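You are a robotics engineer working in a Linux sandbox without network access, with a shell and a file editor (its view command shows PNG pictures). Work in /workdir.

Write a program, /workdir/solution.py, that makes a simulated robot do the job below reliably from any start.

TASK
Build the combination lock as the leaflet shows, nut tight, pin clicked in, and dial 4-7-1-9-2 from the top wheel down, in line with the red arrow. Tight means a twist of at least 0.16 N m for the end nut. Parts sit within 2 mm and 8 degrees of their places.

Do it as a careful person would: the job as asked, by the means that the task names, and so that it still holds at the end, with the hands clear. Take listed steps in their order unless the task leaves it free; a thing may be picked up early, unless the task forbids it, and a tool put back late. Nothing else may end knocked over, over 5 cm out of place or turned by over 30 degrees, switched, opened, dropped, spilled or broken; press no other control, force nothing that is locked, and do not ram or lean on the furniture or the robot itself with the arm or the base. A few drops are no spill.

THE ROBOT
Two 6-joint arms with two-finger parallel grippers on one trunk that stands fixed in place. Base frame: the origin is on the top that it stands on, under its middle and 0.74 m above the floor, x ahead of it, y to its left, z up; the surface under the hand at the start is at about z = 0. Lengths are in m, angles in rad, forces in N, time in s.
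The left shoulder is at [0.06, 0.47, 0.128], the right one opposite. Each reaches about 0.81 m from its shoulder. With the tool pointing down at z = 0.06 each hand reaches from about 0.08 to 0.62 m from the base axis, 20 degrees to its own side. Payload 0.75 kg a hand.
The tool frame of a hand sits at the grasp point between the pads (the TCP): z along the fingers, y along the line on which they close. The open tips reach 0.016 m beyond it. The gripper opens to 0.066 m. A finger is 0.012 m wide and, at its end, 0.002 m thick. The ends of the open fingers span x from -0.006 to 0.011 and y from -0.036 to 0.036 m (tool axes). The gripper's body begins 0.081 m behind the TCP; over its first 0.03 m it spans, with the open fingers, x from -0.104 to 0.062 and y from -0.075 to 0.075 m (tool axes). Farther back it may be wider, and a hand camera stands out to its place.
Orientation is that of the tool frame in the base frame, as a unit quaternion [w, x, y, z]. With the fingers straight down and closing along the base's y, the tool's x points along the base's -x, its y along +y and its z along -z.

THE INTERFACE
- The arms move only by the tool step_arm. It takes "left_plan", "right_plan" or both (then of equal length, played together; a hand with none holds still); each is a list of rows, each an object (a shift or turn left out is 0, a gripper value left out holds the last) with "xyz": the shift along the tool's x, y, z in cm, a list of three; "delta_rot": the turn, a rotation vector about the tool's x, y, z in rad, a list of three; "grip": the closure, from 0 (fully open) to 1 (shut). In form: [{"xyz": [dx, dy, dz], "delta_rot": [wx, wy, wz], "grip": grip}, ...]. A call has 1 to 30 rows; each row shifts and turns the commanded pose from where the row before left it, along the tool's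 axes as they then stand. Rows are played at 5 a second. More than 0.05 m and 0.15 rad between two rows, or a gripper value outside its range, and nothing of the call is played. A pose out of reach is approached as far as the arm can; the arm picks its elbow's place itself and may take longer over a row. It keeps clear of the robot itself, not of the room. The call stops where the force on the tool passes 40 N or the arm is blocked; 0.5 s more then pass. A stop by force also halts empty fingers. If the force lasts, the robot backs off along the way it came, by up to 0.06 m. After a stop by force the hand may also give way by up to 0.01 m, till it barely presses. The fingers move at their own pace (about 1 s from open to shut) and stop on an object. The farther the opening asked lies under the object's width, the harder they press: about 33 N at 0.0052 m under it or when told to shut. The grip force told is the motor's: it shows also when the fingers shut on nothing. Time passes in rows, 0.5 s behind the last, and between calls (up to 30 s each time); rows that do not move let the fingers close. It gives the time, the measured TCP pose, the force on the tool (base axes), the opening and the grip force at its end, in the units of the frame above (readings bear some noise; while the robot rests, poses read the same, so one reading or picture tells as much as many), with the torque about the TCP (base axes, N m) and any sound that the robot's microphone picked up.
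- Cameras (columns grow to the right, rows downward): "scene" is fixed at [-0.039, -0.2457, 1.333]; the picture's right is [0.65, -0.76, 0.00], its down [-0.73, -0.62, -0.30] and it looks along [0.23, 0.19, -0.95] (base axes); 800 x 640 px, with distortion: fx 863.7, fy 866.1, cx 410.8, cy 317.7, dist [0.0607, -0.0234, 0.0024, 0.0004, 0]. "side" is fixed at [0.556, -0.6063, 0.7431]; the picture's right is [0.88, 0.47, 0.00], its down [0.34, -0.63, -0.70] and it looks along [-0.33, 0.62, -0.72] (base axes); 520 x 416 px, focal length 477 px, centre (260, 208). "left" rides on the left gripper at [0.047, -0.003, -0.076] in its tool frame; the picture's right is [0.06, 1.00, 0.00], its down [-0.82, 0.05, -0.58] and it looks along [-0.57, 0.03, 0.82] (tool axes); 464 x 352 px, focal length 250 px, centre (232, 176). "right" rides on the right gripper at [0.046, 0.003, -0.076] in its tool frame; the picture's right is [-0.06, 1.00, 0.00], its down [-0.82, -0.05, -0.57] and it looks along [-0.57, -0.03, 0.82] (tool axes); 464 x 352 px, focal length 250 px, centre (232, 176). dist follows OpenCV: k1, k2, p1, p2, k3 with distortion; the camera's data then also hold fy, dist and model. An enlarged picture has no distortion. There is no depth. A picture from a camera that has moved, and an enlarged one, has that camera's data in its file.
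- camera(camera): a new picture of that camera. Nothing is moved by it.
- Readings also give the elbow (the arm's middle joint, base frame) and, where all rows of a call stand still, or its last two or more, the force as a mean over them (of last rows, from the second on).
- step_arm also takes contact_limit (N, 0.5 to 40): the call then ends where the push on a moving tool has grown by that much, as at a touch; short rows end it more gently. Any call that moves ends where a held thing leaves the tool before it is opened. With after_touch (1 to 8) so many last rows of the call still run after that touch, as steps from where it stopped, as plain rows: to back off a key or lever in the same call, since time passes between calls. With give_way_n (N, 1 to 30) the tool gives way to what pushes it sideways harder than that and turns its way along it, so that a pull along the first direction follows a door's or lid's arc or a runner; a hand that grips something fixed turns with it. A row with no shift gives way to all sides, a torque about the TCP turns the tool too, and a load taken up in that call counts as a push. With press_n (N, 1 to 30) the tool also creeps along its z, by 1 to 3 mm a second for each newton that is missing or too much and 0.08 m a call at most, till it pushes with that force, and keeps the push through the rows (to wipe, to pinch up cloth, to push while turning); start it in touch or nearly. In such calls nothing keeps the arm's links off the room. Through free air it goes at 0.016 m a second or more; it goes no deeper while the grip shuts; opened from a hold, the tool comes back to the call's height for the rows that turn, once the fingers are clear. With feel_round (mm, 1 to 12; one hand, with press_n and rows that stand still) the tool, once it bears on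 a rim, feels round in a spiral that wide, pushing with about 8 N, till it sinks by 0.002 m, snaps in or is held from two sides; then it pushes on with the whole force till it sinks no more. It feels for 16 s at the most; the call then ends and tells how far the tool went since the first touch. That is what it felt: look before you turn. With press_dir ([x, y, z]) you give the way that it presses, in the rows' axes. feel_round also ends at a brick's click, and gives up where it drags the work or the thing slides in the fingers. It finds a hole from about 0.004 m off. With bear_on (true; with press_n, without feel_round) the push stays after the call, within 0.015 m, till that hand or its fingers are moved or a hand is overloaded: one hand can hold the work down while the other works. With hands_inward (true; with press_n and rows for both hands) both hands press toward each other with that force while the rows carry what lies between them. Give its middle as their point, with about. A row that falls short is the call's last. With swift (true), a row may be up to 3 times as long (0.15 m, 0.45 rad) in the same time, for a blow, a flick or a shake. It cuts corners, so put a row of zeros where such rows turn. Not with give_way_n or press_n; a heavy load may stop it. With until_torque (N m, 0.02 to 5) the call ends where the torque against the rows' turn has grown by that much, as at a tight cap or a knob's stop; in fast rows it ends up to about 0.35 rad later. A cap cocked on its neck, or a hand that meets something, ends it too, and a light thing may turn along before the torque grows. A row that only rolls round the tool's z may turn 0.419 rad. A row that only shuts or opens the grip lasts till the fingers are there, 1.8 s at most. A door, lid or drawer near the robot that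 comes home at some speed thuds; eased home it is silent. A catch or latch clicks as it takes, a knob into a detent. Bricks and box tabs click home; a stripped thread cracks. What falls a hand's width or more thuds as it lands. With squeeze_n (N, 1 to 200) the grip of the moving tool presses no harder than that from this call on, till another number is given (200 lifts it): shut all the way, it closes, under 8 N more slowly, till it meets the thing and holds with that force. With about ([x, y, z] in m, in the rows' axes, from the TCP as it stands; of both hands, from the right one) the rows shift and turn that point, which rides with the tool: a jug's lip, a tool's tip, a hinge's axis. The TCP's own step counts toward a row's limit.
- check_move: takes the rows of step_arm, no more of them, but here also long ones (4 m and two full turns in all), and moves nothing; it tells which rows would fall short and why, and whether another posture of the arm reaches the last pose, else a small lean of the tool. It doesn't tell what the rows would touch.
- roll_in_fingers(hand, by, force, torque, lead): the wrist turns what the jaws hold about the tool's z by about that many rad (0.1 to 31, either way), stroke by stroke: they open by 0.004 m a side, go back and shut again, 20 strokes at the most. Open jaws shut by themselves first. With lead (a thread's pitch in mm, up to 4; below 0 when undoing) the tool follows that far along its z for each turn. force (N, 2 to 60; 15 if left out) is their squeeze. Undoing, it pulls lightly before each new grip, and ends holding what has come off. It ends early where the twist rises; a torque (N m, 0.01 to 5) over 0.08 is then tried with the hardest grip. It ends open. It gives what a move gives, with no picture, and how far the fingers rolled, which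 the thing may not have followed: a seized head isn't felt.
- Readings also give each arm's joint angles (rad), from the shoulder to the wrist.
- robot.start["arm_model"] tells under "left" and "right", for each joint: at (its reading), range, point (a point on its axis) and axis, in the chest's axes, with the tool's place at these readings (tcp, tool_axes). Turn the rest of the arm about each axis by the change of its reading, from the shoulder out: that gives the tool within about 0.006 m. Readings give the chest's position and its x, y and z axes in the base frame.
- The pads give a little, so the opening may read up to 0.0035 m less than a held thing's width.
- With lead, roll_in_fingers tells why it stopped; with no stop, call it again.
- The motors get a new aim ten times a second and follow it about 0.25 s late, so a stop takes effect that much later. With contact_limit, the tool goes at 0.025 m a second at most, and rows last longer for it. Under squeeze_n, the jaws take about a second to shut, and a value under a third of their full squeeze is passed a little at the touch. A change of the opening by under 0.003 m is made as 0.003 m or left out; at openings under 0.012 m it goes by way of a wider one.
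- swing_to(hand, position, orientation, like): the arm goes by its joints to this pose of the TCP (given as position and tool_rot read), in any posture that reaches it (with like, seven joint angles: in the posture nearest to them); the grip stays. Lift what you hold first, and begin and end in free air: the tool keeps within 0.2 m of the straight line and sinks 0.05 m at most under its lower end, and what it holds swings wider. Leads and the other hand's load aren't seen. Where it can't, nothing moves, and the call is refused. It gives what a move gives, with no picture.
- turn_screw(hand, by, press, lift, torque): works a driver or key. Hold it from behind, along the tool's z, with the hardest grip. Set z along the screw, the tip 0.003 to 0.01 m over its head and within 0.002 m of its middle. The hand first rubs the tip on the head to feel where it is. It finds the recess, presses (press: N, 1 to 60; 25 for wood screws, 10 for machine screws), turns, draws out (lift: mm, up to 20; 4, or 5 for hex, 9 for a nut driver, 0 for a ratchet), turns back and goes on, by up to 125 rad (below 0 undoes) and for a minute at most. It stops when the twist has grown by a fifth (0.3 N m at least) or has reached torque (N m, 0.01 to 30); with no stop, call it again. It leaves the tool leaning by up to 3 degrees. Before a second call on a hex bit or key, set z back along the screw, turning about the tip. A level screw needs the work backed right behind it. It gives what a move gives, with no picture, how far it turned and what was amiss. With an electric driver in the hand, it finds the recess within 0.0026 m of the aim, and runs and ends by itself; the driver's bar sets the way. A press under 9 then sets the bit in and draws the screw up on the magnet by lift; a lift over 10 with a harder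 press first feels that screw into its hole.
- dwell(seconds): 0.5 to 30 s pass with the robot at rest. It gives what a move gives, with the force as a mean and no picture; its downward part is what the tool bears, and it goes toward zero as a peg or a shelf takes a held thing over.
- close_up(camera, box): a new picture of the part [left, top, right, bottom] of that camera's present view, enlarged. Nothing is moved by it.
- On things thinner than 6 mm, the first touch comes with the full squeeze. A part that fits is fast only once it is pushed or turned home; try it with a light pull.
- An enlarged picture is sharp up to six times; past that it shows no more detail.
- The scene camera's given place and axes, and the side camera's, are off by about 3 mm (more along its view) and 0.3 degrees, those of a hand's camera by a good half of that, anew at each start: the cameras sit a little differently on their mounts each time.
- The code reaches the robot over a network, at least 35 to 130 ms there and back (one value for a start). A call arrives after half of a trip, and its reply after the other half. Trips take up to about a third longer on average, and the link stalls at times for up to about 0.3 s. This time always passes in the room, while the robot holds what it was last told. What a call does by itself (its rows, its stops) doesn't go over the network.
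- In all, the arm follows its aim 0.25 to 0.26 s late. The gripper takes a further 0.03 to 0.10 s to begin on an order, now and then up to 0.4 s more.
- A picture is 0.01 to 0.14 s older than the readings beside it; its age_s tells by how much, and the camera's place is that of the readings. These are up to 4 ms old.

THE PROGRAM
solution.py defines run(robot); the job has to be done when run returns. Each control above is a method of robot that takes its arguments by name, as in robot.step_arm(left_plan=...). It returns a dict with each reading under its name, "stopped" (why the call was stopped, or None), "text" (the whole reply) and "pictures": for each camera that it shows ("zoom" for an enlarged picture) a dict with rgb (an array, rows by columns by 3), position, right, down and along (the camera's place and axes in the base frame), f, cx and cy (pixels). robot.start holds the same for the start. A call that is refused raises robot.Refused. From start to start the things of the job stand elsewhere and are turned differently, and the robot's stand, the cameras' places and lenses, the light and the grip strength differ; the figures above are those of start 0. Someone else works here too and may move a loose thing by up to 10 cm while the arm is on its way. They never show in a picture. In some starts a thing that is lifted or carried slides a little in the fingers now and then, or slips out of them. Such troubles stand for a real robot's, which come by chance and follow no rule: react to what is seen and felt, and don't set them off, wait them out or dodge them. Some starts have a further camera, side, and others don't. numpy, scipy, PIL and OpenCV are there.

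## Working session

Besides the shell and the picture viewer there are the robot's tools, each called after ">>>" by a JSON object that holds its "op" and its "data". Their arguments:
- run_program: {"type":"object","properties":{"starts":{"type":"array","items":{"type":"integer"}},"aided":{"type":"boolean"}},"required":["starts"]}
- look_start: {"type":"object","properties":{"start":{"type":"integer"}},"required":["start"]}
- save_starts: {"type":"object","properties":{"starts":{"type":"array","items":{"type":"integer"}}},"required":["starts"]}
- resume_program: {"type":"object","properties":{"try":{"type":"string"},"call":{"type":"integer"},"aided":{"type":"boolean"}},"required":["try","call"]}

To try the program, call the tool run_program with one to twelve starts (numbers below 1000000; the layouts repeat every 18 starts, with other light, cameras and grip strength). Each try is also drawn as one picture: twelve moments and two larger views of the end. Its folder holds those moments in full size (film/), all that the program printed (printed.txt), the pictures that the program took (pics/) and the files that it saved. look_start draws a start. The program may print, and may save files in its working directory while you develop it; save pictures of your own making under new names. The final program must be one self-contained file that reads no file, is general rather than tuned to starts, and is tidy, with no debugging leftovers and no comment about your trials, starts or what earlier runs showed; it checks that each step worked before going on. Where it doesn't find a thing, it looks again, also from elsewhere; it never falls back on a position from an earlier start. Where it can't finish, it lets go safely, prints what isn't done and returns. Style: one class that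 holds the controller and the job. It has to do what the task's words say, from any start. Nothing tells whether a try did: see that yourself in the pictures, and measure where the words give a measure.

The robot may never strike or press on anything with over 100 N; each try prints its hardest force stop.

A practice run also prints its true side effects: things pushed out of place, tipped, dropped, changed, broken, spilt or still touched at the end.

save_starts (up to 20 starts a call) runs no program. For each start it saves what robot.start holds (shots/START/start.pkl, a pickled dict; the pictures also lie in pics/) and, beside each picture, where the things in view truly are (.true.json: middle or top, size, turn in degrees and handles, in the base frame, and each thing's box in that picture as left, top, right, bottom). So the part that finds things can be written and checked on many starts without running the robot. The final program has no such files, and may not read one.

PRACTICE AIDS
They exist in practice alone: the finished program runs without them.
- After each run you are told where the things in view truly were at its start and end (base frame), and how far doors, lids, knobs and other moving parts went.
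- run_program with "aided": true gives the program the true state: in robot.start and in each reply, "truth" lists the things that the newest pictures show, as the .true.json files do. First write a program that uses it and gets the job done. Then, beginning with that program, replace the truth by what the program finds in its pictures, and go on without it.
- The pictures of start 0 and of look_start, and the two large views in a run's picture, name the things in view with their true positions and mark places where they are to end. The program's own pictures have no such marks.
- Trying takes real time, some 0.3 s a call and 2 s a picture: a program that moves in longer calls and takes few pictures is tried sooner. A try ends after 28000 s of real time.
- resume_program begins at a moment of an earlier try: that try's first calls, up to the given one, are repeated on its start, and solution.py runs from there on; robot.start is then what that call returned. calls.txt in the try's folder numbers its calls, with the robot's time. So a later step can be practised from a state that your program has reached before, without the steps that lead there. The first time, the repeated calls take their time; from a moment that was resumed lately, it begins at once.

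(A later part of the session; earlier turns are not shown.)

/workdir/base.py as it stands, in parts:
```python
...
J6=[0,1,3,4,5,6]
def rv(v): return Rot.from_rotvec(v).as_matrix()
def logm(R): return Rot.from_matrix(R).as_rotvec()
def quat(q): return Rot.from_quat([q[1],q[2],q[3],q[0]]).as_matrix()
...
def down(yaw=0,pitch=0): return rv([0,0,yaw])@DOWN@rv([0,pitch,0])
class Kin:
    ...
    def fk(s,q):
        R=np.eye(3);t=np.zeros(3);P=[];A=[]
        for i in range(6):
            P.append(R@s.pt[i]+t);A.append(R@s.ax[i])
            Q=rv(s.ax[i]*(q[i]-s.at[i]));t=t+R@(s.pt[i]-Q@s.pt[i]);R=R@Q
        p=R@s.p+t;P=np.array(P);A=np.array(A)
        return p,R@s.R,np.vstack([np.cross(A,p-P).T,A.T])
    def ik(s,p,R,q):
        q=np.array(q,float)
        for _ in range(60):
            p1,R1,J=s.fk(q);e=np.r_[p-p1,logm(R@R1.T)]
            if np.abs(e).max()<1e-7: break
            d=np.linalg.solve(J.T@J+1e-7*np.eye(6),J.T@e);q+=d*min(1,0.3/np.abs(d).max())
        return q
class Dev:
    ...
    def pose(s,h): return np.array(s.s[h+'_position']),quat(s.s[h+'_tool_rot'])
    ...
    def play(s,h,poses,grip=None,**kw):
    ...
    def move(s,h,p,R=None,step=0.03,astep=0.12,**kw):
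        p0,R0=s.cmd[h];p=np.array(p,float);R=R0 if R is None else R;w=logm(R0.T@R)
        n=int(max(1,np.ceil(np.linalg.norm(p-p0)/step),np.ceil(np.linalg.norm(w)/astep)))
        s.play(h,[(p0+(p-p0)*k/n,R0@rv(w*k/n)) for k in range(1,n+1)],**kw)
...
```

View /workdir/v/a.png

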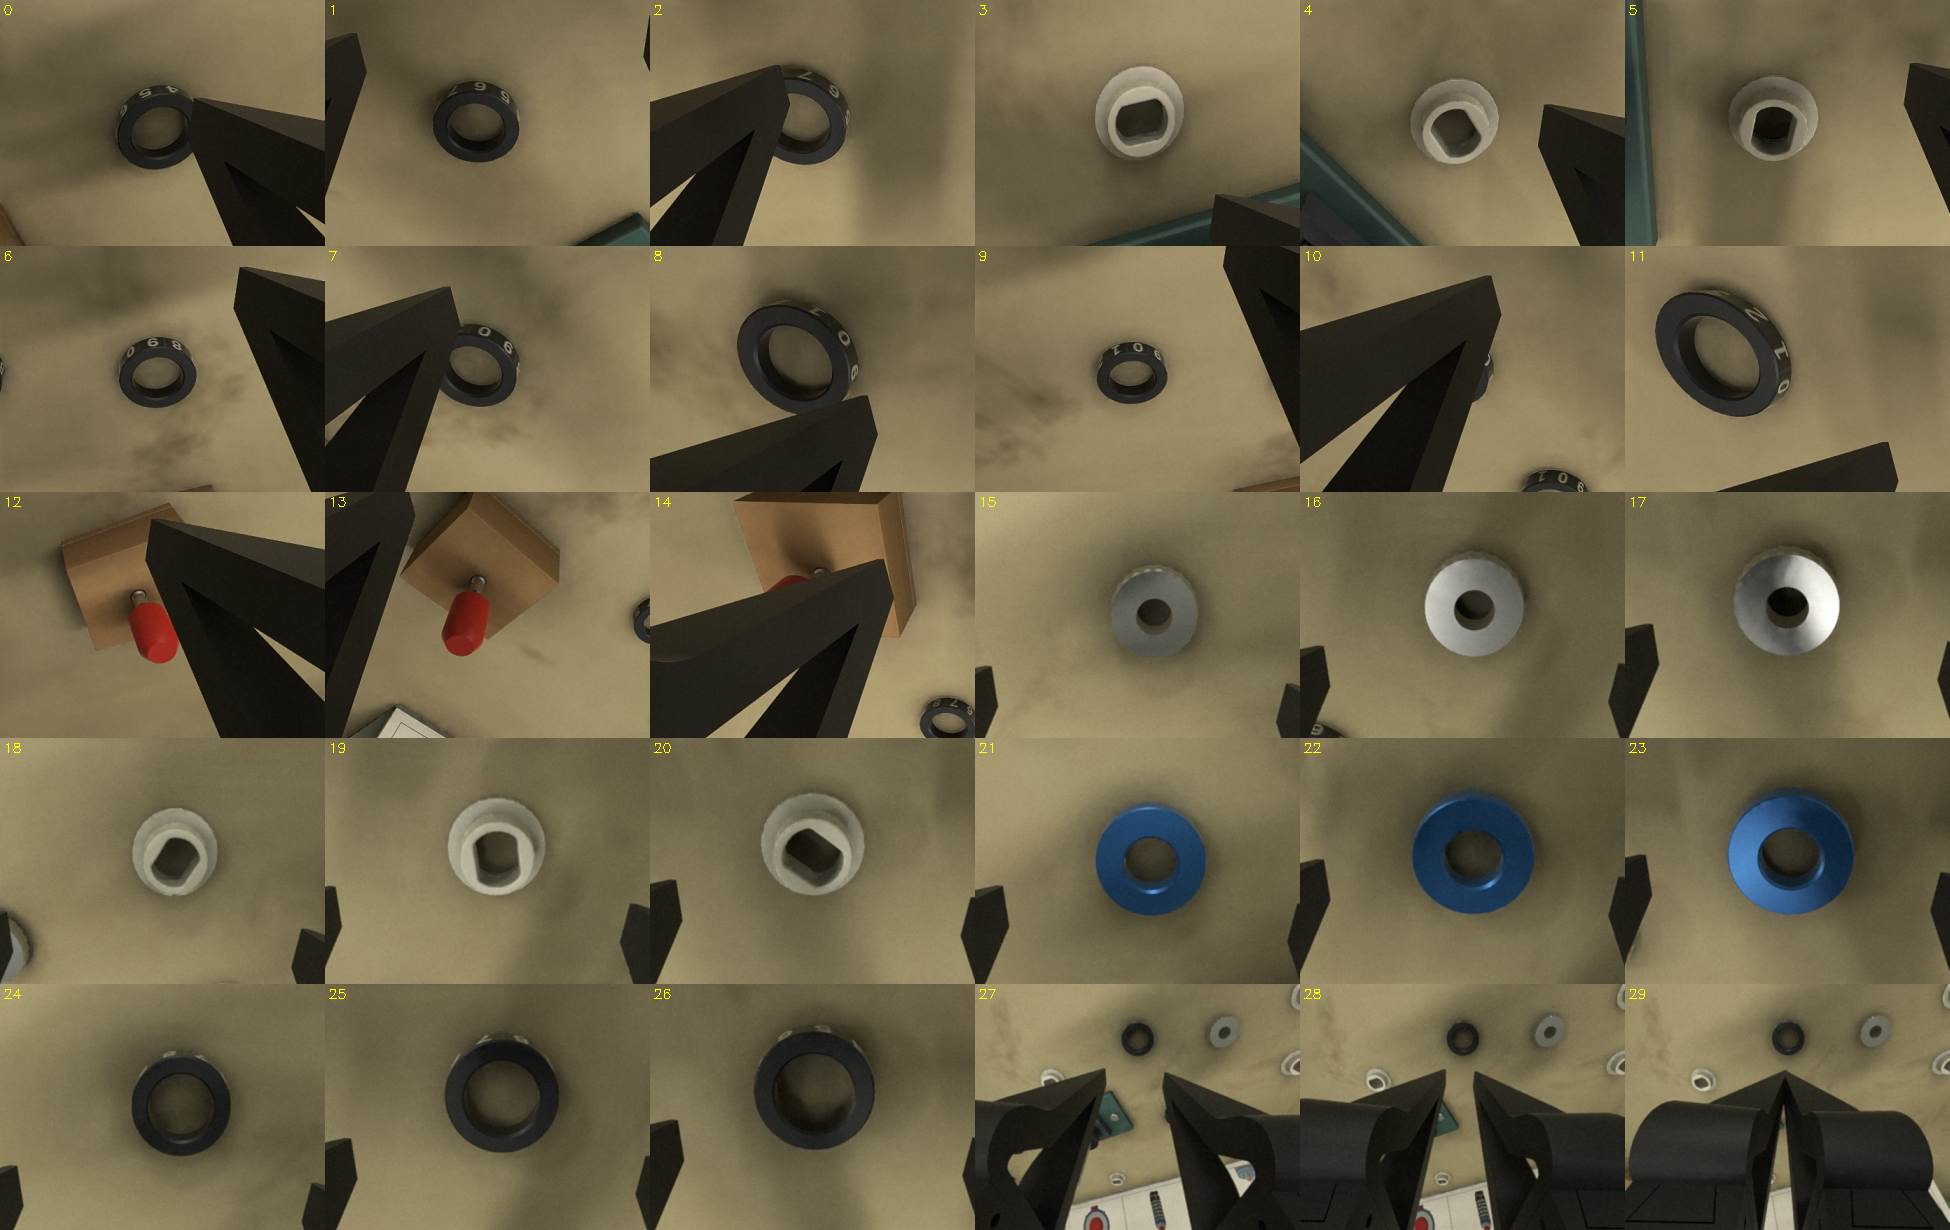

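View /workdir/v/b.png

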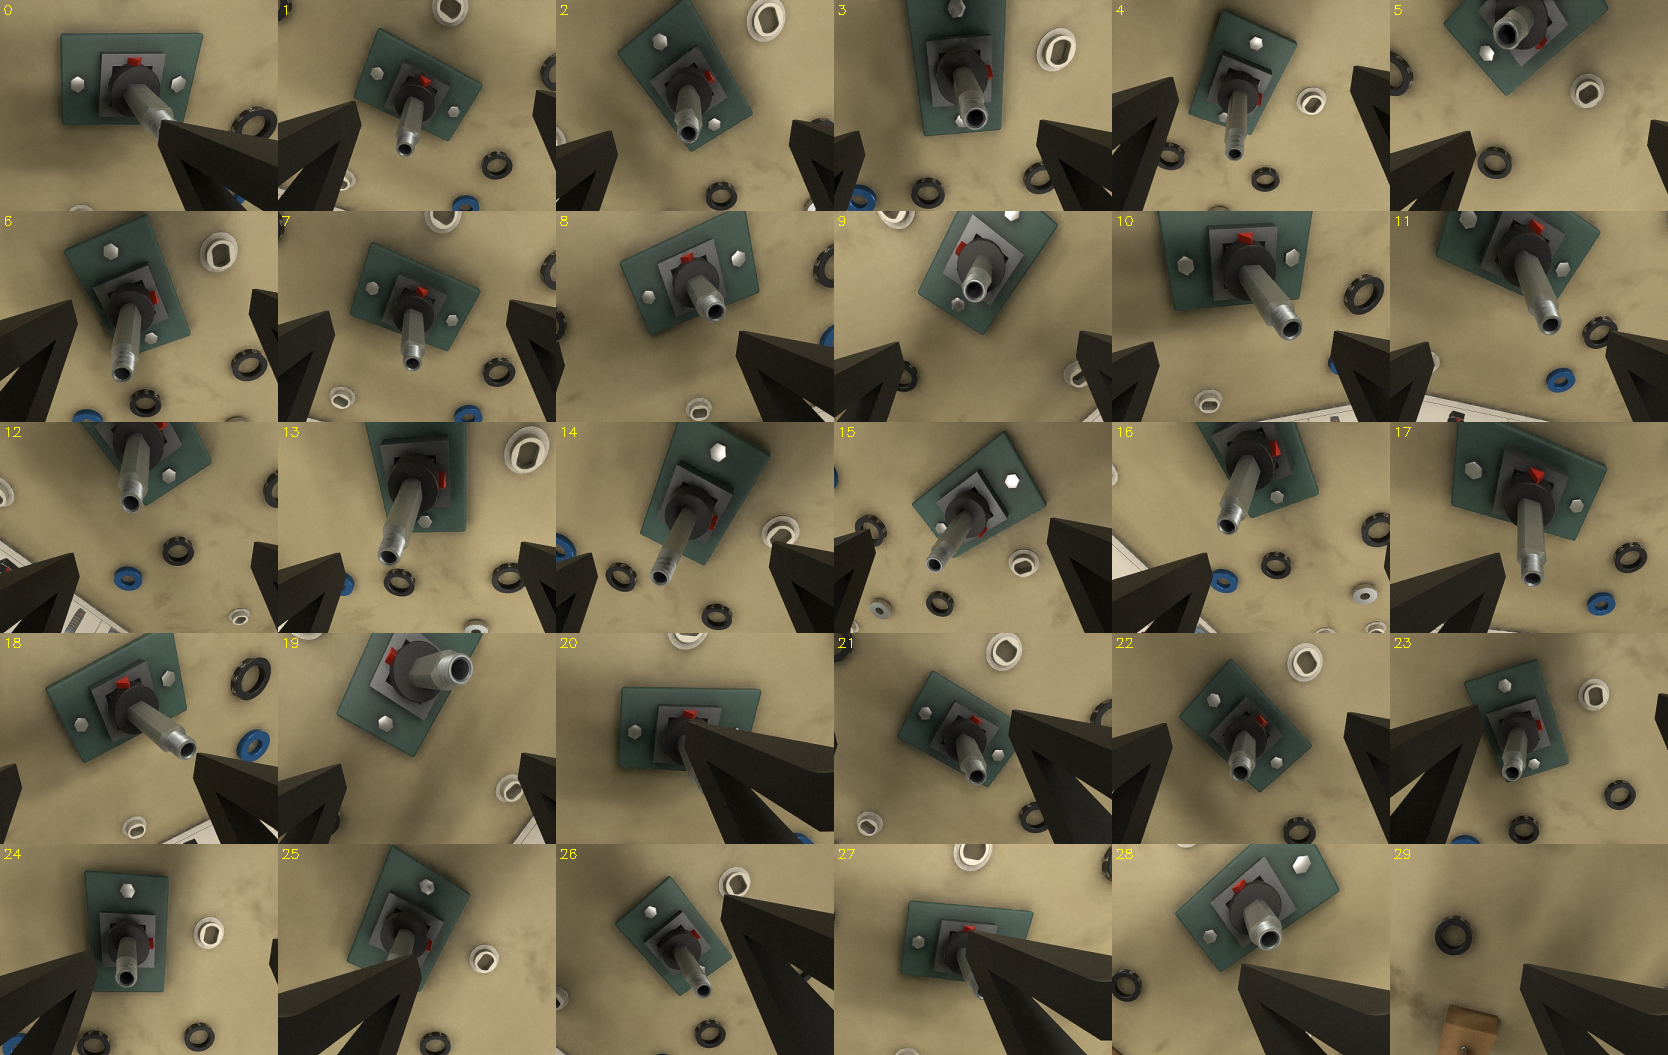

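```bash
cd /workdir; python3 - <<'EOF'
from base import *
L=pickle.load(open('runs/005_start0/log.pkl','rb'))
for i,e in enumerate([e for e in L if e[0]=='move']):
    h=e[1];s=e[3]
    print(i,h[0],e[2][0].round(3),((np.array(s[h+'_position'])-e[2][0])*1e3).round(1),np.degrees(logm(quat(s[h+'_tool_rot'])@e[2][1].T)).round(1),np.array(s[h+'_joint angles'])[J6].round(2),[k for k in s if not k.startswith(('left','right','chest','time','truth','stopped'))])
EOF
```

```text
0 l [0.25 0.4  0.24] [-1.1 -1.4  2.8] [-0.9 -0.3  0.1] [ 0.36 -0.52  2.    0.    1.66  0.35] []
1 r [ 0.363 -0.068  0.151] [ 4.4 -3.2  2.1] [-0.3  0.3 -0. ] [0.91 0.54 1.04 0.   1.57 0.91] []
2 r [ 0.319 -0.025  0.177] [ 1.4  0.  -1.5] [-0.4  0.1 -0.6] [ 1.04  0.6   0.85 -0.    1.69  0.55] []
3 r [ 0.36  -0.032  0.166] [-0.9  0.4 -1. ] [-0.2  0.1 -0.6] [ 0.97  0.68  0.75  0.    1.72 -0.02] []
4 r [ 0.383 -0.025  0.15 ] [-1.   0.7  0.4] [-0.2  0.2 -0.6] [ 0.94  0.8   0.59  0.    1.76 -0.55] []
5 r [ 0.378 -0.087  0.172] [ 1.4  2.7 -8.9] [-0.8  0.7 -0.4] [ 0.88  0.54  1.01 -0.    1.61 -1.11] []
6 r [ 0.33  -0.021  0.166] [ 0.  -2.7  0.4] [-0.4  0.1 -0.4] [ 1.03  0.63  0.83 -0.    1.69 -1.47] []
7 r [ 0.339 -0.056  0.151] [ 0.1  2.3 -9. ] [-0.9  0.5  0.5] [ 0.98  0.54  1.08  0.    1.54 -0.23] []
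8 r [ 0.327 -0.036  0.169] [ 3.2 -3.2 -0.1] [-0.6  0.1  0.2] [ 1.01  0.56  0.94 -0.    1.65  0.61] []
9 r [ 0.361 -0.059  0.18 ] [-1.1 -0.6 -1.5] [-0.4  0.1  0.7] [ 0.94  0.56  0.91 -0.    1.67  1.33] []
10 r [ 0.387 -0.035  0.17 ] [-1.6  0.3  0.9] [-0.2  0.1  0.8] [0.93 0.77 0.57 0.   1.81 1.92] []
11 r [ 0.366 -0.059  0.154] [-0.6  2.4 -6.6] [-0.7  0.6 -0.2] [ 0.94  0.36  1.37 -0.    1.13  0.94] []
12 r [ 0.369 -0.048  0.159] [ 1.6 -3.4 -0.8] [-0.2  0.3 -0.9] [ 0.94  0.38  1.31 -0.    1.16  0.45] []
13 r [ 0.352 -0.019  0.178] [ 0.8 -3.1  0.2] [-0.1  0.3 -0.9] [ 1.    0.42  1.17 -0.03  1.25  0.02] []
14 r [ 0.343 -0.044  0.16 ] [-1.1  2.2 -7.4] [-0.9  0.6 -0.4] [ 1.    0.36  1.36 -0.02  1.14 -0.49] []
15 r [ 0.36  -0.063  0.162] [ 0.9  1.6 -6.4] [-0.6  0.7 -0.3] [ 0.94  0.33  1.39 -0.    1.14 -1.05] []
16 r [ 0.38  -0.072  0.169] [-1.2 -1.2 -1.9] [-0.4  0.4 -0.3] [ 0.89  0.33  1.35  0.01  1.17 -1.61] []
17 r [ 0.324 -0.023  0.174] [ 2.1 -2.9 -0. ] [-0.4  0.1  0.2] [ 1.04  0.36  1.29 -0.04  1.2  -0.15] []
18 r [ 0.335 -0.02   0.152] [-2.2  1.6  4.9] [ 0.1 -0.5  0.7] [ 1.04  0.39  1.3  -0.04  1.15  0.64] []
19 r [ 0.342 -0.078  0.164] [ 0.6  1.8 -5.5] [-0.9  0.5  0.6] [ 0.95  0.26  1.49 -0.01  1.11  1.34] []
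20 r [ 0.374 -0.072  0.152] [-2.7 -0.5 -1.1] [-0.3  0.1  0.6] [0.9  0.32 1.42 0.01 1.1  1.89] []
21 r [ 0.346 -0.074  0.153] [ 1.6 -1.8 -0.3] [-0.1  0.1 -0.7] [0.94 0.65 0.86 0.   1.83 0.95] []
22 r [ 0.359 -0.066  0.17 ] [-2.   0.7  0.5] [-0.1  0.1 -0.2] [0.94 0.75 0.63 0.   1.97 0.44] []
23 r [ 0.332 -0.015  0.161] [ 14.5 -21.8   2.3] [ -1.4  -1.8 -12. ] [0.98 0.94 0.29 0.02 2.11 0.2 ] []
24 r [ 0.325 -0.04   0.178] [  8.1 -16.1  -4.5] [ -2.4  -1.4 -11.5] [ 0.98  0.74  0.64  0.01  1.98 -0.31] []
25 r [ 0.349 -0.014  0.165] [  0.3 -30.9   7.4] [ -2.5  -3.4 -19.9] [ 0.97  0.89  0.35  0.01  2.1  -0.67] []
26 r [ 0.348 -0.04   0.18 ] [ -7.8 -27.6  -1.9] [ -3.2  -2.9 -20. ] [ 0.96  0.69  0.71  0.    1.96 -1.18] []
27 r [ 0.384 -0.053  0.173] [-14.1 -40.6   1.9] [ -3.1  -2.5 -19.1] [ 0.88  0.68  0.74 -0.01  1.94  0.02] []
28 r [ 0.353 -0.048  0.174] [ -7.3 -30.6   0.2] [ -3.4  -2.6 -19.3] [0.94 0.66 0.78 0.   1.92 0.88] []
29 r [ 0.347 -0.031  0.171] [ -1.7 -33.    8. ] [ -2.4  -3.  -19.6] [0.96 0.72 0.65 0.01 1.97 1.7 ] []
30 r [ 0.383 -0.081  0.172] [-22.5 -37.3   4. ] [ -2.9  -2.7 -19.2] [ 0.87  0.54  0.98 -0.01  1.84  2.21] []
31 r [ 0.3  -0.15  0.17] [-39.2  -8.4   6.4] [ -2.9  -3.4 -20.3] [ 1.04  0.07  1.66 -0.07  1.44  0.9 ] []
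32 r [ 0.358 -0.168  0.074] [-45.8 -28.2  18.3] [ -1.8  -3.5 -19. ] [ 0.86  0.13  1.87 -0.07  1.13  1.22] []
33 r [ 0.358 -0.168  0.054] [-44.9 -28.8  16.8] [ -1.6  -3.3 -19.8] [ 0.86  0.16  1.91 -0.07  1.07  0.04] []
34 r [ 0.358 -0.168  0.044] [-44.2 -29.8  17.7] [ -1.8  -3.4 -20.1] [ 0.86  0.18  1.92 -0.08  1.04 -0.75] []
35 r [ 0.358 -0.168  0.154] [-49.4 -29.6   7.8] [ -3.1  -2.4 -19.2] [ 0.87  0.07  1.71 -0.06  1.39  0.71] []
36 r [ 0.294 -0.036  0.076] [  2.9 -20.8   6.7] [ -2.6  -3.1 -19.2] [ 1.08  0.49  1.36 -0.07  1.32  1.43] []
37 r [ 0.294 -0.036  0.056] [  4.1 -17.5   8.2] [ -2.1  -3.4 -20. ] [ 1.08  0.51  1.39 -0.07  1.26  0.25] []
38 r [ 0.294 -0.036  0.046] [  4.  -17.1   8.8] [ -2.   -3.3 -19.9] [ 1.08  0.52  1.4  -0.07  1.23 -0.55] []
39 r [ 0.294 -0.036  0.156] [  0.3 -15.9  -6.6] [ -3.9  -2.8 -19.2] [ 1.09  0.47  1.16 -0.07  1.56  0.92] []
40 r [ 0.286 -0.255  0.074] [-72.6  -0.6  14.6] [ -2.2  -3.1 -18.5] [ 1.   -0.18  2.26 -0.07  1.08  1.36] []
41 r [ 0.286 -0.255  0.054] [-69.5  -1.1  15.7] [ -1.6  -3.4 -19.8] [ 0.99 -0.15  2.3  -0.08  0.99  0.18] []
42 r [ 0.286 -0.255  0.044] [-68.5  -0.7  16.3] [ -1.4  -3.5 -20. ] [ 0.99 -0.13  2.32 -0.08  0.96 -0.62] []
43 r [ 0.286 -0.255  0.154] [-74.5  -0.2   8.5] [ -2.9  -3.  -19. ] [ 1.01 -0.27  2.08 -0.07  1.36  0.86] []
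44 r [ 0.259 -0.339  0.074] [-96.4  14.2  16. ] [ -2.   -3.3 -19.2] [ 1.03 -0.5   2.52 -0.07  1.13  1.4 ] []
45 r [ 0.259 -0.339  0.054] [-95.5  13.6  16.7] [ -1.3  -3.6 -19.8] [ 1.02 -0.46  2.57 -0.08  1.03  0.21] []
46 r [ 0.259 -0.339  0.044] [-94.   11.6  17. ] [ -1.4  -3.5 -19.6] [ 1.01 -0.44  2.59 -0.08  0.99 -0.61] []
47 r [ 0.259 -0.339  0.154] [-101.2   13.1   10.9] [ -2.6  -3.2 -18.9] [ 1.05 -0.59  2.32 -0.07  1.44  0.89] []
48 r [ 0.403 -0.274  0.13 ] [-89.  -37.9  22.9] [ -2.4  -2.6 -18.8] [ 0.6  -0.17  2.01 -0.06  1.29  0.94] []
49 r [ 0.403 -0.274  0.11 ] [-85.5 -36.1  25.2] [ -1.6  -3.3 -19.9] [ 0.6  -0.15  2.05 -0.07  1.21 -0.23] []
50 r [ 0.403 -0.274  0.1  ] [-85.7 -35.8  24.5] [ -1.3  -3.4 -19.6] [ 0.6  -0.13  2.08 -0.06  1.17 -1.04] []
51 r [ 0.403 -0.274  0.21 ] [-92.  -35.5  16.9] [ -2.5  -2.3 -19.1] [ 0.61 -0.2   1.8  -0.06  1.55  0.44] []
52 r [ 0.25 -0.4   0.24] [-123.4   29.2   17.8] [ -1.5  -3.5 -19. ] [ 1.09 -0.79  2.1  -0.07  1.83  1.4 ] []
53 l [0.323 0.162 0.125] [-1.   3.4  1.2] [0.1 0.2 0.9] [0.86 0.19 1.67 0.   1.29 0.37] []
54 l [0.323 0.162 0.075] [ 2.3 -0.3  6.7] [-0.6 -0.3  0.9] [0.86 0.25 1.75 0.   1.14 0.37] []
55 l [0.323 0.162 0.055] [ 2.8 -1.1  6. ] [-0.6 -0.3  0.9] [ 0.86  0.28  1.78  0.    1.08 -0.33] []
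56 l [0.323 0.162 0.045] [ 2.4 -0.2  6.1] [-0.7 -0.6  0.9] [ 0.86  0.29  1.8   0.    1.04 -1.12] []
57 l [0.323 0.162 0.125] [-0.9  3.6 -6.1] [ 0.7  0.5 -0.3] [ 0.86  0.2   1.68 -0.    1.28  0.36] []
58 l [0.322 0.243 0.126] [ 0.6 -3.7 -0.9] [ 0.  -0.  -0.1] [0.72 0.03 1.89 0.   1.23 0.22] []
59 l [0.322 0.243 0.076] [ 0.  -3.1  6.9] [-0.7 -0.8 -0.1] [0.72 0.07 1.99 0.   1.07 0.22] []
60 l [0.322 0.243 0.056] [-1.2 -2.   3.8] [-0.5 -0.2  0.3] [ 0.72  0.11  2.03  0.01  1.   -0.48] []
61 l [0.322 0.243 0.046] [ 0.9 -2.8  5.9] [-0.8 -0.5  0.5] [ 0.72  0.13  2.03  0.    0.97 -1.28] []
62 l [0.322 0.243 0.126] [-3.4  0.5 -3.1] [ 0.4  1.  -0.5] [0.72 0.02 1.9  0.   1.23 0.21] []
63 l [0.479 0.088 0.124] [2.9 2.7 3.5] [0.  0.5 0.2] [0.73 0.93 0.41 0.   1.81 0.23] []
64 l [0.479 0.088 0.074] [  2.6   2.5 -10.8] [0.7 1.2 0.3] [0.73 0.9  0.69 0.   1.58 0.23] []
65 l [0.479 0.088 0.054] [ 1.4  2.4 -7.4] [0.3 0.9 0.9] [ 0.73  0.89  0.76  0.    1.51 -0.45] []
66 l [0.479 0.088 0.044] [ 1.8  1.3 -1.5] [0.1 0.6 0.9] [ 0.74  0.89  0.78  0.    1.49 -1.25] []
67 l [0.479 0.088 0.124] [1.3 1.1 4. ] [-0.2  0.1 -0.3] [0.74 0.91 0.44 0.   1.78 0.23] []
68 l [0.293 0.079 0.124] [ 3.1 -0.6 -2.2] [ 0.3  0.3 -0.3] [1.03 0.38 1.41 0.   1.37 0.52] []
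69 l [0.293 0.079 0.074] [ 3.4 -0.4 11.5] [-0.7 -0.4 -0.2] [1.03 0.39 1.5  0.   1.23 0.52] []
70 l [0.293 0.079 0.054] [ 3.  -0.3  8.4] [-0.5 -0.5  0.9] [ 1.03  0.42  1.54 -0.    1.17 -0.15] []
71 l [0.293 0.079 0.044] [ 2.5 -0.6  8.9] [-0.4 -0.5  1. ] [ 1.03  0.44  1.55 -0.    1.14 -0.95] []
72 l [0.293 0.079 0.124] [ 0.1  2.2 -5.4] [ 1.3  0.4 -0.3] [ 1.03  0.38  1.42 -0.    1.37  0.53] []
73 l [0.293 0.079 0.124] [ 0.3  1.6 -3.5] [1.2 0.4 0. ] [ 1.03  0.38  1.42 -0.    1.37  0.53] []
74 l [0.293 0.079 0.124] [ 0.5  1.4 -3.5] [1.1 0.3 0. ] [ 1.03  0.38  1.42 -0.    1.37  0.53] []
75 l [0.293 0.079 0.124] [ 0.8  1.  -3.7] [0.9 0.2 0. ] [ 1.03  0.38  1.42 -0.    1.37  0.53] []
```

```bash
cd /workdir; cat > e4.py <<'EOF'
def run(robot):
    d=Dev(robot);rng=np.random.default_rng(0);B=np.array([0.368,-0.03,0.05]);out=open('out.txt','w')
    d.move('left',[0.25,0.4,0.24])
    h='right';K=d.kin[h];R=down(0.6)
    def err(p): 
        pm,Rm=d.pose(h);return p-pm,logm(R@Rm.T)
    def show(tag,p):
        e,w=err(p);print(tag,(e*1e3).round(1),np.degrees(w).round(1),'cmd',((d.cmd[h][0]-p)*1e3).round(1),d.s[h+'_contact_force'],file=out)
    for k in range(4):
        p=B+[0,0,0.1]+rng.uniform(-.01,.01,3)
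        d.move(h,p+rng.uniform(-.03,.03,3)*[1,1,0.3],R);d.move(h,p,R);show('A',p)
        for it in range(8):
            e,w=err(p);d.move(h,d.cmd[h][0]+0.8*e,rv(0.8*w)@d.cmd[h][1]);show('  ',p)
    dq=np.array([0.006,0.014,0.016,0.008,0.01,0.01])
    for hold,amps in((1,np.linspace(2,0.5,12)),(2,np.linspace(1.5,0.4,10)),(1,np.linspace(4,0.5,20))):
      for k in range(4):
        p=B+[0,0,0.1]+rng.uniform(-.01,.01,3)
        d.move(h,p+rng.uniform(-.03,.03,3)*[1,1,0.3],R);d.move(h,p,R);show(f'B{hold} {amps[0]}',p)
        for it in range(3):
            q=K.ik(*d.cmd[h],d.q(h));P=[]
            if it:
                e,w=err(p);q=K.ik(d.cmd[h][0]+e,rv(w)@d.cmd[h][1],q)
            for i,a in enumerate(amps): P+=[K.fk(q+dq*[1,1,-1,1,1,1]*a*(-1)**i)[:2]]*hold
            d.play(h,P+[K.fk(q)[:2]]);show('  ',p)
    out.close()
EOF
cat base.py e4.py > solution.py
```

```text
(no output)
```

>>> {"op": "run_program", "data": {"starts": [0]}}

```text
start 0: the program ran to its end; ended at 212 s after 101 calls; force stops 0; side effects: none; picture: runs/006_start0/film.png
truly, at the start (base frame, m): wheel hub middle [0.322, 0.243, 0.006], turned -57.0 degrees; number wheel middle [0.407, 0.086, 0.004], turned -135.0 degrees; wheel hub middle [0.395, 0.234, 0.006], turned 40.0 degrees; number wheel middle [0.293, 0.079, 0.004], turned -29.0 degrees; wheel hub middle [0.278, 0.351, 0.006], turned 167.0 degrees; number wheel middle [0.358, -0.168, 0.004], turned 96.0 degrees; wheel hub middle [0.509, -0.063, 0.006], turned 76.0 degrees; number wheel middle [0.259, -0.339, 0.004], turned -116.0 degrees; wheel hub middle [0.294, -0.036, 0.006], turned -96.0 degrees; number wheel middle [0.286, -0.255, 0.004], turned -62.0 degrees; thrust collar middle [0.479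, 0.088, 0.004], turned 59.0 degrees; end nut middle [0.323, 0.162, 0.005], turned 141.0 degrees; locking pin middle [0.403, -0.274, 0.044], turned -86.0 degrees; combination lock body middle [0.368, -0.03, 0.063], turned -90.0 degrees; pin stand middle [0.403, -0.274, 0.017], turned -86.0 degrees; combination lock leaflet middle [0.649, -0.01, 0.133], turned -89.0 degrees
truly, at the end (base frame, m): wheel hub middle [0.322, 0.243, 0.006], turned -57.0 degrees; number wheel middle [0.407, 0.086, 0.004], turned -135.0 degrees; wheel hub middle [0.395, 0.234, 0.006], turned 40.0 degrees; number wheel middle [0.293, 0.079, 0.004], turned -29.0 degrees; wheel hub middle [0.278, 0.351, 0.006], turned 167.0 degrees; number wheel middle [0.358, -0.168, 0.004], turned 96.0 degrees; wheel hub middle [0.509, -0.063, 0.006], turned 76.0 degrees; number wheel middle [0.259, -0.339, 0.004], turned -116.0 degrees; wheel hub middle [0.294, -0.036, 0.006], turned -96.0 degrees; number wheel middle [0.286, -0.255, 0.004], turned -62.0 degrees; thrust collar middle [0.479, 0.088, 0.004], turned 59.0 degrees; end nut middle [0.323, 0.162, 0.005], turned 141.0 degrees; locking pin middle [0.403, -0.274, 0.044], turned -86.0 degrees; combination lock body middle [0.368, -0.03, 0.063], turned -90.0 degrees; combination lock leaflet middle [0.649, -0.01, 0.133], turned -89.0 degrees; pin stand middle [0.403, -0.274, 0.017], turned -86.0 degrees
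```

```bash
cd /workdir; cat runs/006*/out.txt
```

```text
A [-3.6 -2.1 -3.5] [-0.1  0.1  0.7] cmd [0. 0. 0.] [-0.3, 0.8, 3.3]
   [-1.8  1.5 12.9] [ 1.  -0.5  0.2] cmd [-2.8 -1.7 -2.8] [10.2, 13.8, 1.8]
   [-0.6  1.8  3.1] [ 0.4 -0.2  0.1] cmd [-4.3 -0.5  7.6] [9.3, 13.4, 1.8]
   [1.1 1.1 1.3] [ 0.2 -0.4 -0.2] cmd [-4.7  0.9 10. ] [4.4, 5.6, -1.2]
   [ 1.2 -0.3  0.6] [ 0.  -0.1 -0.5] cmd [-3.8  1.8 11.1] [-0.5, -1.5, -3.9]
   [ 0.6 -0.7 -3. ] [-0.   0.1 -0.2] cmd [-2.8  1.6 11.6] [-3.1, -6.4, -4.0]
   [-0.5 -1.6 -3. ] [-0.4  0.4 -0.1] cmd [-2.3  1.   9.2] [8.7, 12.3, 2.9]
   [ 0.4 -0.9 -1.2] [-0.1  0.2 -0.1] cmd [-2.7 -0.3  6.8] [2.8, 3.9, 0.1]
   [ 0.1 -1.2 -1. ] [-0.2  0.2 -0.1] cmd [-2.3 -1.   5.9] [6.9, 8.9, 2.9]
A [1.8 4.4 9.2] [ 0.8 -0.5  0. ] cmd [0. 0. 0.] [10.6, 13.8, 2.7]
   [2.  3.7 3. ] [ 0.4 -0.4  0.1] cmd [1.5 3.5 7.3] [-2.1, -3.9, -3.5]
   [ 0.1  1.3 -9.1] [-0.5  0.4  0.1] cmd [3.1 6.5 9.7] [-8.0, -12.7, -3.9]
   [-1.  -1.  -6.8] [-0.9  0.7  0. ] cmd [3.2 7.5 2.4] [1.2, 0.6, 3.4]
   [-0.3 -1.1 -1.9] [-0.5  0.4 -0.1] cmd [ 2.4  6.7 -3. ] [1.6, 0.2, 3.1]
   [1.1 1.1 4.8] [ 0.9 -0.5 -0.1] cmd [ 2.2  5.8 -4.6] [-8.8, -13.5, -4.5]
   [0.4 0.1 2.3] [ 0.5 -0.3 -0.1] cmd [ 3.1  6.7 -0.8] [-9.2, -10.8, -4.1]
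   [-0.6 -1.2  1.9] [ 0.1 -0.1 -0.1] cmd [3.5 6.7 1. ] [-3.4, -5.7, -2.7]
   [-0.1 -1.5  5.7] [ 0.3 -0.2 -0.2] cmd [3.  5.8 2.5] [7.5, 9.4, 1.0]
A [4.5 2.2 6.9] [ 0.8 -0.7  0.4] cmd [0. 0. 0.] [10.1, 13.8, 2.5]
   [3.1 1.8 1.8] [ 0.5 -0.2  0.2] cmd [3.6 1.7 5.5] [-1.6, -3.2, -4.2]
   [1.9 0.5 1. ] [-0.1  0.1 -0.3] cmd [6.2 3.2 6.9] [-1.4, -1.5, -1.5]
   [-0.6  0.3 -5.3] [-0.6  0.4 -0.2] cmd [7.7 3.5 7.7] [-7.3, -8.8, -4.2]
   [-0.3 -0.1 -3.7] [-0.4  0.1 -0.2] cmd [7.3 3.7 3.5] [-9.3, -12.4, -4.9]
   [-1.3  0.6 -1.3] [-0.3  0.3 -0.2] cmd [7.1 3.6 0.5] [-7.3, -9.9, -3.8]
   [-1.3  0.5 -0.9] [-0.3  0.2 -0.1] cmd [ 6.1  4.1 -0.5] [0.4, 1.0, 1.5]
   [-0.9  1.3  0.7] [ 0.5 -0.2  0.2] cmd [ 5.1  4.5 -1.2] [-6.6, -10.6, -3.3]
   [-1.8 -0.   2.5] [0.1 0.  0.2] cmd [ 4.4  5.5 -0.7] [6.0, 7.4, 3.0]
A [ 5.   6.5 -1.7] [0.1 0.  0.6] cmd [0. 0. 0.] [-8.1, -11.1, -3.6]
   [1.8 1.4 0.1] [-0.1  0.2 -0.1] cmd [ 4.   5.2 -1.4] [-8.3, -12.0, -3.0]
   [ 0.6 -0.   0.5] [ 0.1 -0.1 -0.2] cmd [ 5.4  6.2 -1.3] [-9.0, -12.3, -3.7]
   [ 0.2 -0.9 -0.5] [ 0.1 -0.1 -0.2] cmd [ 5.9  6.2 -1. ] [-8.0, -13.7, -4.3]
   [ 0.3 -1.3  3.9] [ 0.1 -0.1 -0.2] cmd [ 6.1  5.5 -1.4] [5.1, 7.7, 2.5]
   [ 0.7 -0.6  4.9] [ 0.4 -0.2 -0.1] cmd [6.3 4.4 1.7] [3.3, 4.3, 1.0]
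   [0.5 0.4 4.9] [ 0.4 -0.6  0.1] cmd [6.9 3.9 5.6] [5.5, 6.9, -0.7]
   [-0.6 -0.3  3. ] [ 0.2 -0.2  0.1] cmd [7.2 4.1 9.5] [6.8, 10.0, 0.1]
   [-0.2  0.7  0.7] [ 0.2 -0.2  0.1] cmd [ 6.8  3.9 11.9] [5.0, 6.2, -0.8]
B1 2.0 [2.7 4.1 9.5] [ 0.9 -0.6 -0.2] cmd [0. 0. 0.] [10.1, 14.6, 2.3]
   [5.1 5.5 5.2] [ 0.8 -0.5  0.2] cmd [-0. -0. -0.] [1.7, 2.1, -0.2]
   [ 0.4  0.2 -0.9] [-0.2  0.4 -0.1] cmd [5.1 5.5 5.2] [-2.7, -2.7, -3.0]
   [-0.5 -1.2 -0.9] [-0.1  0.1  0.1] cmd [5.5 5.6 4.4] [1.1, 2.8, 1.0]
B1 2.0 [ 2.   5.4 11.1] [ 0.5 -0.4  0.1] cmd [0. 0. 0.] [6.7, 7.5, -0.3]
   [4.7 6.  7.2] [ 0.9 -0.6  0.1] cmd [-0. -0. -0.] [0.1, 0.3, -2.3]
   [ 0.2 -1.2 -5.5] [-0.6  0.4  0. ] cmd [4.7 6.  7.2] [2.0, 3.7, 1.0]
   [-0.2  0.2  4.1] [ 0.1 -0.1 -0.2] cmd [4.8 4.8 1.7] [0.5, 1.7, -0.7]
B1 2.0 [6.8 5.4 2.9] [ 0.4 -0.2  0.2] cmd [0. 0. 0.] [-7.3, -9.9, -3.8]
   [5.1 5.6 1.9] [ 0.4 -0.1  0.1] cmd [-0. -0. -0.] [-5.8, -9.2, -4.0]
   [-0.4  0.4  1.1] [ 0.1 -0.1 -0.1] cmd [5.1 5.6 1.9] [-0.6, -1.8, -1.0]
   [-0.1 -0.6  2.3] [ 0.2 -0.2 -0.1] cmd [4.7 6.  3. ] [-1.3, -0.8, -1.5]
B1 2.0 [4.5 3.4 9.1] [ 1.  -0.4 -0.3] cmd [0. 0. 0.] [10.4, 15.0, 2.4]
   [4.4 4.8 6.8] [ 0.8 -0.5  0. ] cmd [-0. -0. -0.] [1.2, 2.8, -1.3]
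   [ 0.3 -0.9 -6. ] [-0.5  0.4  0.3] cmd [4.4 4.8 6.8] [3.4, 5.8, 1.4]
   [-0.6  1.4  9.3] [ 0.4 -0.4 -0.2] cmd [4.7 3.8 0.9] [10.1, 13.5, 1.8]
B2 1.5 [ 3.9  3.9 10.6] [ 0.6 -0.5  0.6] cmd [0. 0. 0.] [10.0, 13.9, 2.7]
   [3.8 6.8 4.2] [ 0.6 -0.   0.3] cmd [-0. -0. -0.] [-5.8, -7.9, -4.7]
   [ 0.1  0.6 -4.6] [-0.2 -0.1 -0.2] cmd [3.8 6.8 4.2] [-5.9, -9.6, -3.3]
   [ 0.3 -1.4  0.7] [-0.   0.1  0.1] cmd [ 3.9  7.3 -0.3] [-3.3, -4.1, -1.0]
B2 1.5 [5.  7.2 4.1] [ 0.5 -0.3 -0.1] cmd [0. 0. 0.] [-4.2, -4.5, -4.0]
   [4.3 6.  6.3] [ 0.6 -0.3 -0.1] cmd [-0. -0. -0.] [-0.6, 0.1, -1.7]
   [-0.7 -1.9 -4.2] [-0.3  0.2  0.1] cmd [4.3 6.  6.3] [6.4, 9.7, 3.4]
   [1.3 1.  4.4] [ 0.2 -0.2  0.1] cmd [3.6 4.1 2.1] [8.4, 11.9, 2.9]
B2 1.5 [ 4.5  8.3 -0.6] [-0.1 -0.  -0.2] cmd [0. 0. 0.] [-7.4, -11.0, -3.9]
   [4.5 6.  7.1] [ 0.6 -0.4  0.3] cmd [-0. -0. -0.] [-0.2, 0.0, -2.5]
   [-0.5 -2.4 -3.2] [-0.2  0.2 -0.1] cmd [4.5 6.  7.1] [5.6, 7.2, 1.7]
   [-0.6  1.4 -0.3] [-0.1  0.1 -0.2] cmd [4.  3.5 3.9] [7.2, 7.3, 2.2]
B2 1.5 [ 5.2  8.3 -2.2] [ 0.3 -0.2  0.7] cmd [0. 0. 0.] [-7.5, -12.6, -2.9]
   [5.8 4.5 2.7] [ 0.4 -0.2  0.1] cmd [-0. -0. -0.] [-4.2, -5.6, -3.8]
   [-2.2  0.7  6.2] [ 0.4 -0.4  0.2] cmd [5.8 4.5 2.7] [4.8, 7.0, 0.1]
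   [ 0.9 -0.9 -1.3] [-0.3  0.2 -0.1] cmd [3.6 5.3 8.9] [8.8, 14.1, 4.2]
B1 4.0 [ 5.4  4.  10.1] [ 0.9 -0.7  0. ] cmd [0. 0. 0.] [10.9, 16.5, 2.9]
   [ 3.   7.1 -1. ] [ 0.3 -0.2  0.2] cmd [-0. -0. -0.] [-4.5, -5.8, -2.2]
   [ 1.4 -2.5 -0. ] [-0.3  0.3 -0.1] cmd [ 3.   7.1 -1. ] [1.4, 1.8, 2.1]
   [0.9 0.9 5.7] [ 0.5 -0.3 -0.1] cmd [ 4.4  4.6 -1. ] [-1.5, -2.7, -2.2]
B1 4.0 [ 6.5  2.9 10.1] [ 0.9 -0.7  0.1] cmd [0. 0. 0.] [10.5, 15.8, 3.5]
   [3.7 5.6 5. ] [ 0.5 -0.3 -0.1] cmd [-0. -0. -0.] [7.6, 10.2, 3.3]
   [ 1.1  0.7 -1.9] [-0.2  0.2  0.1] cmd [3.7 5.6 5. ] [-7.1, -11.4, -4.6]
   [1.2 0.3 4.7] [ 0.7 -0.3 -0.1] cmd [4.8 6.3 3. ] [-2.6, -4.0, -4.1]
B1 4.0 [6.5 6.6 4.2] [ 0.4 -0.1 -0.3] cmd [0. 0. 0.] [1.1, 1.1, -0.2]
   [4.1 6.  6.6] [ 0.6 -0.3 -0.1] cmd [-0. -0. -0.] [0.3, 0.1, -1.7]
   [ 1.8 -1.5 -2.4] [0.1 0.1 0.2] cmd [4.1 6.  6.6] [-3.5, -6.7, -3.2]
   [-0.5  0.8  2.3] [ 0.2 -0.3 -0.2] cmd [5.9 4.5 4.2] [-1.6, -1.0, -2.3]
B1 4.0 [16.  15.9  4.1] [ 0.4 -0.5 -0.1] cmd [0. 0. 0.] [9.6, 14.1, 1.2]
   [15.9 18.6  2. ] [ 0.3 -0.3  0.1] cmd [-0. -0. -0.] [4.6, 6.1, 0.3]
   [1.9 4.7 0.2] [ 0.1 -0.1 -0.1] cmd [13.  14.4  0.1] [-2.6, -3.8, -2.2]
   [3.8 1.1 2.9] [-0.3  0.3 -0.1] cmd [12.6 15.8 -1.2] [3.5, 5.2, -0.9]
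```

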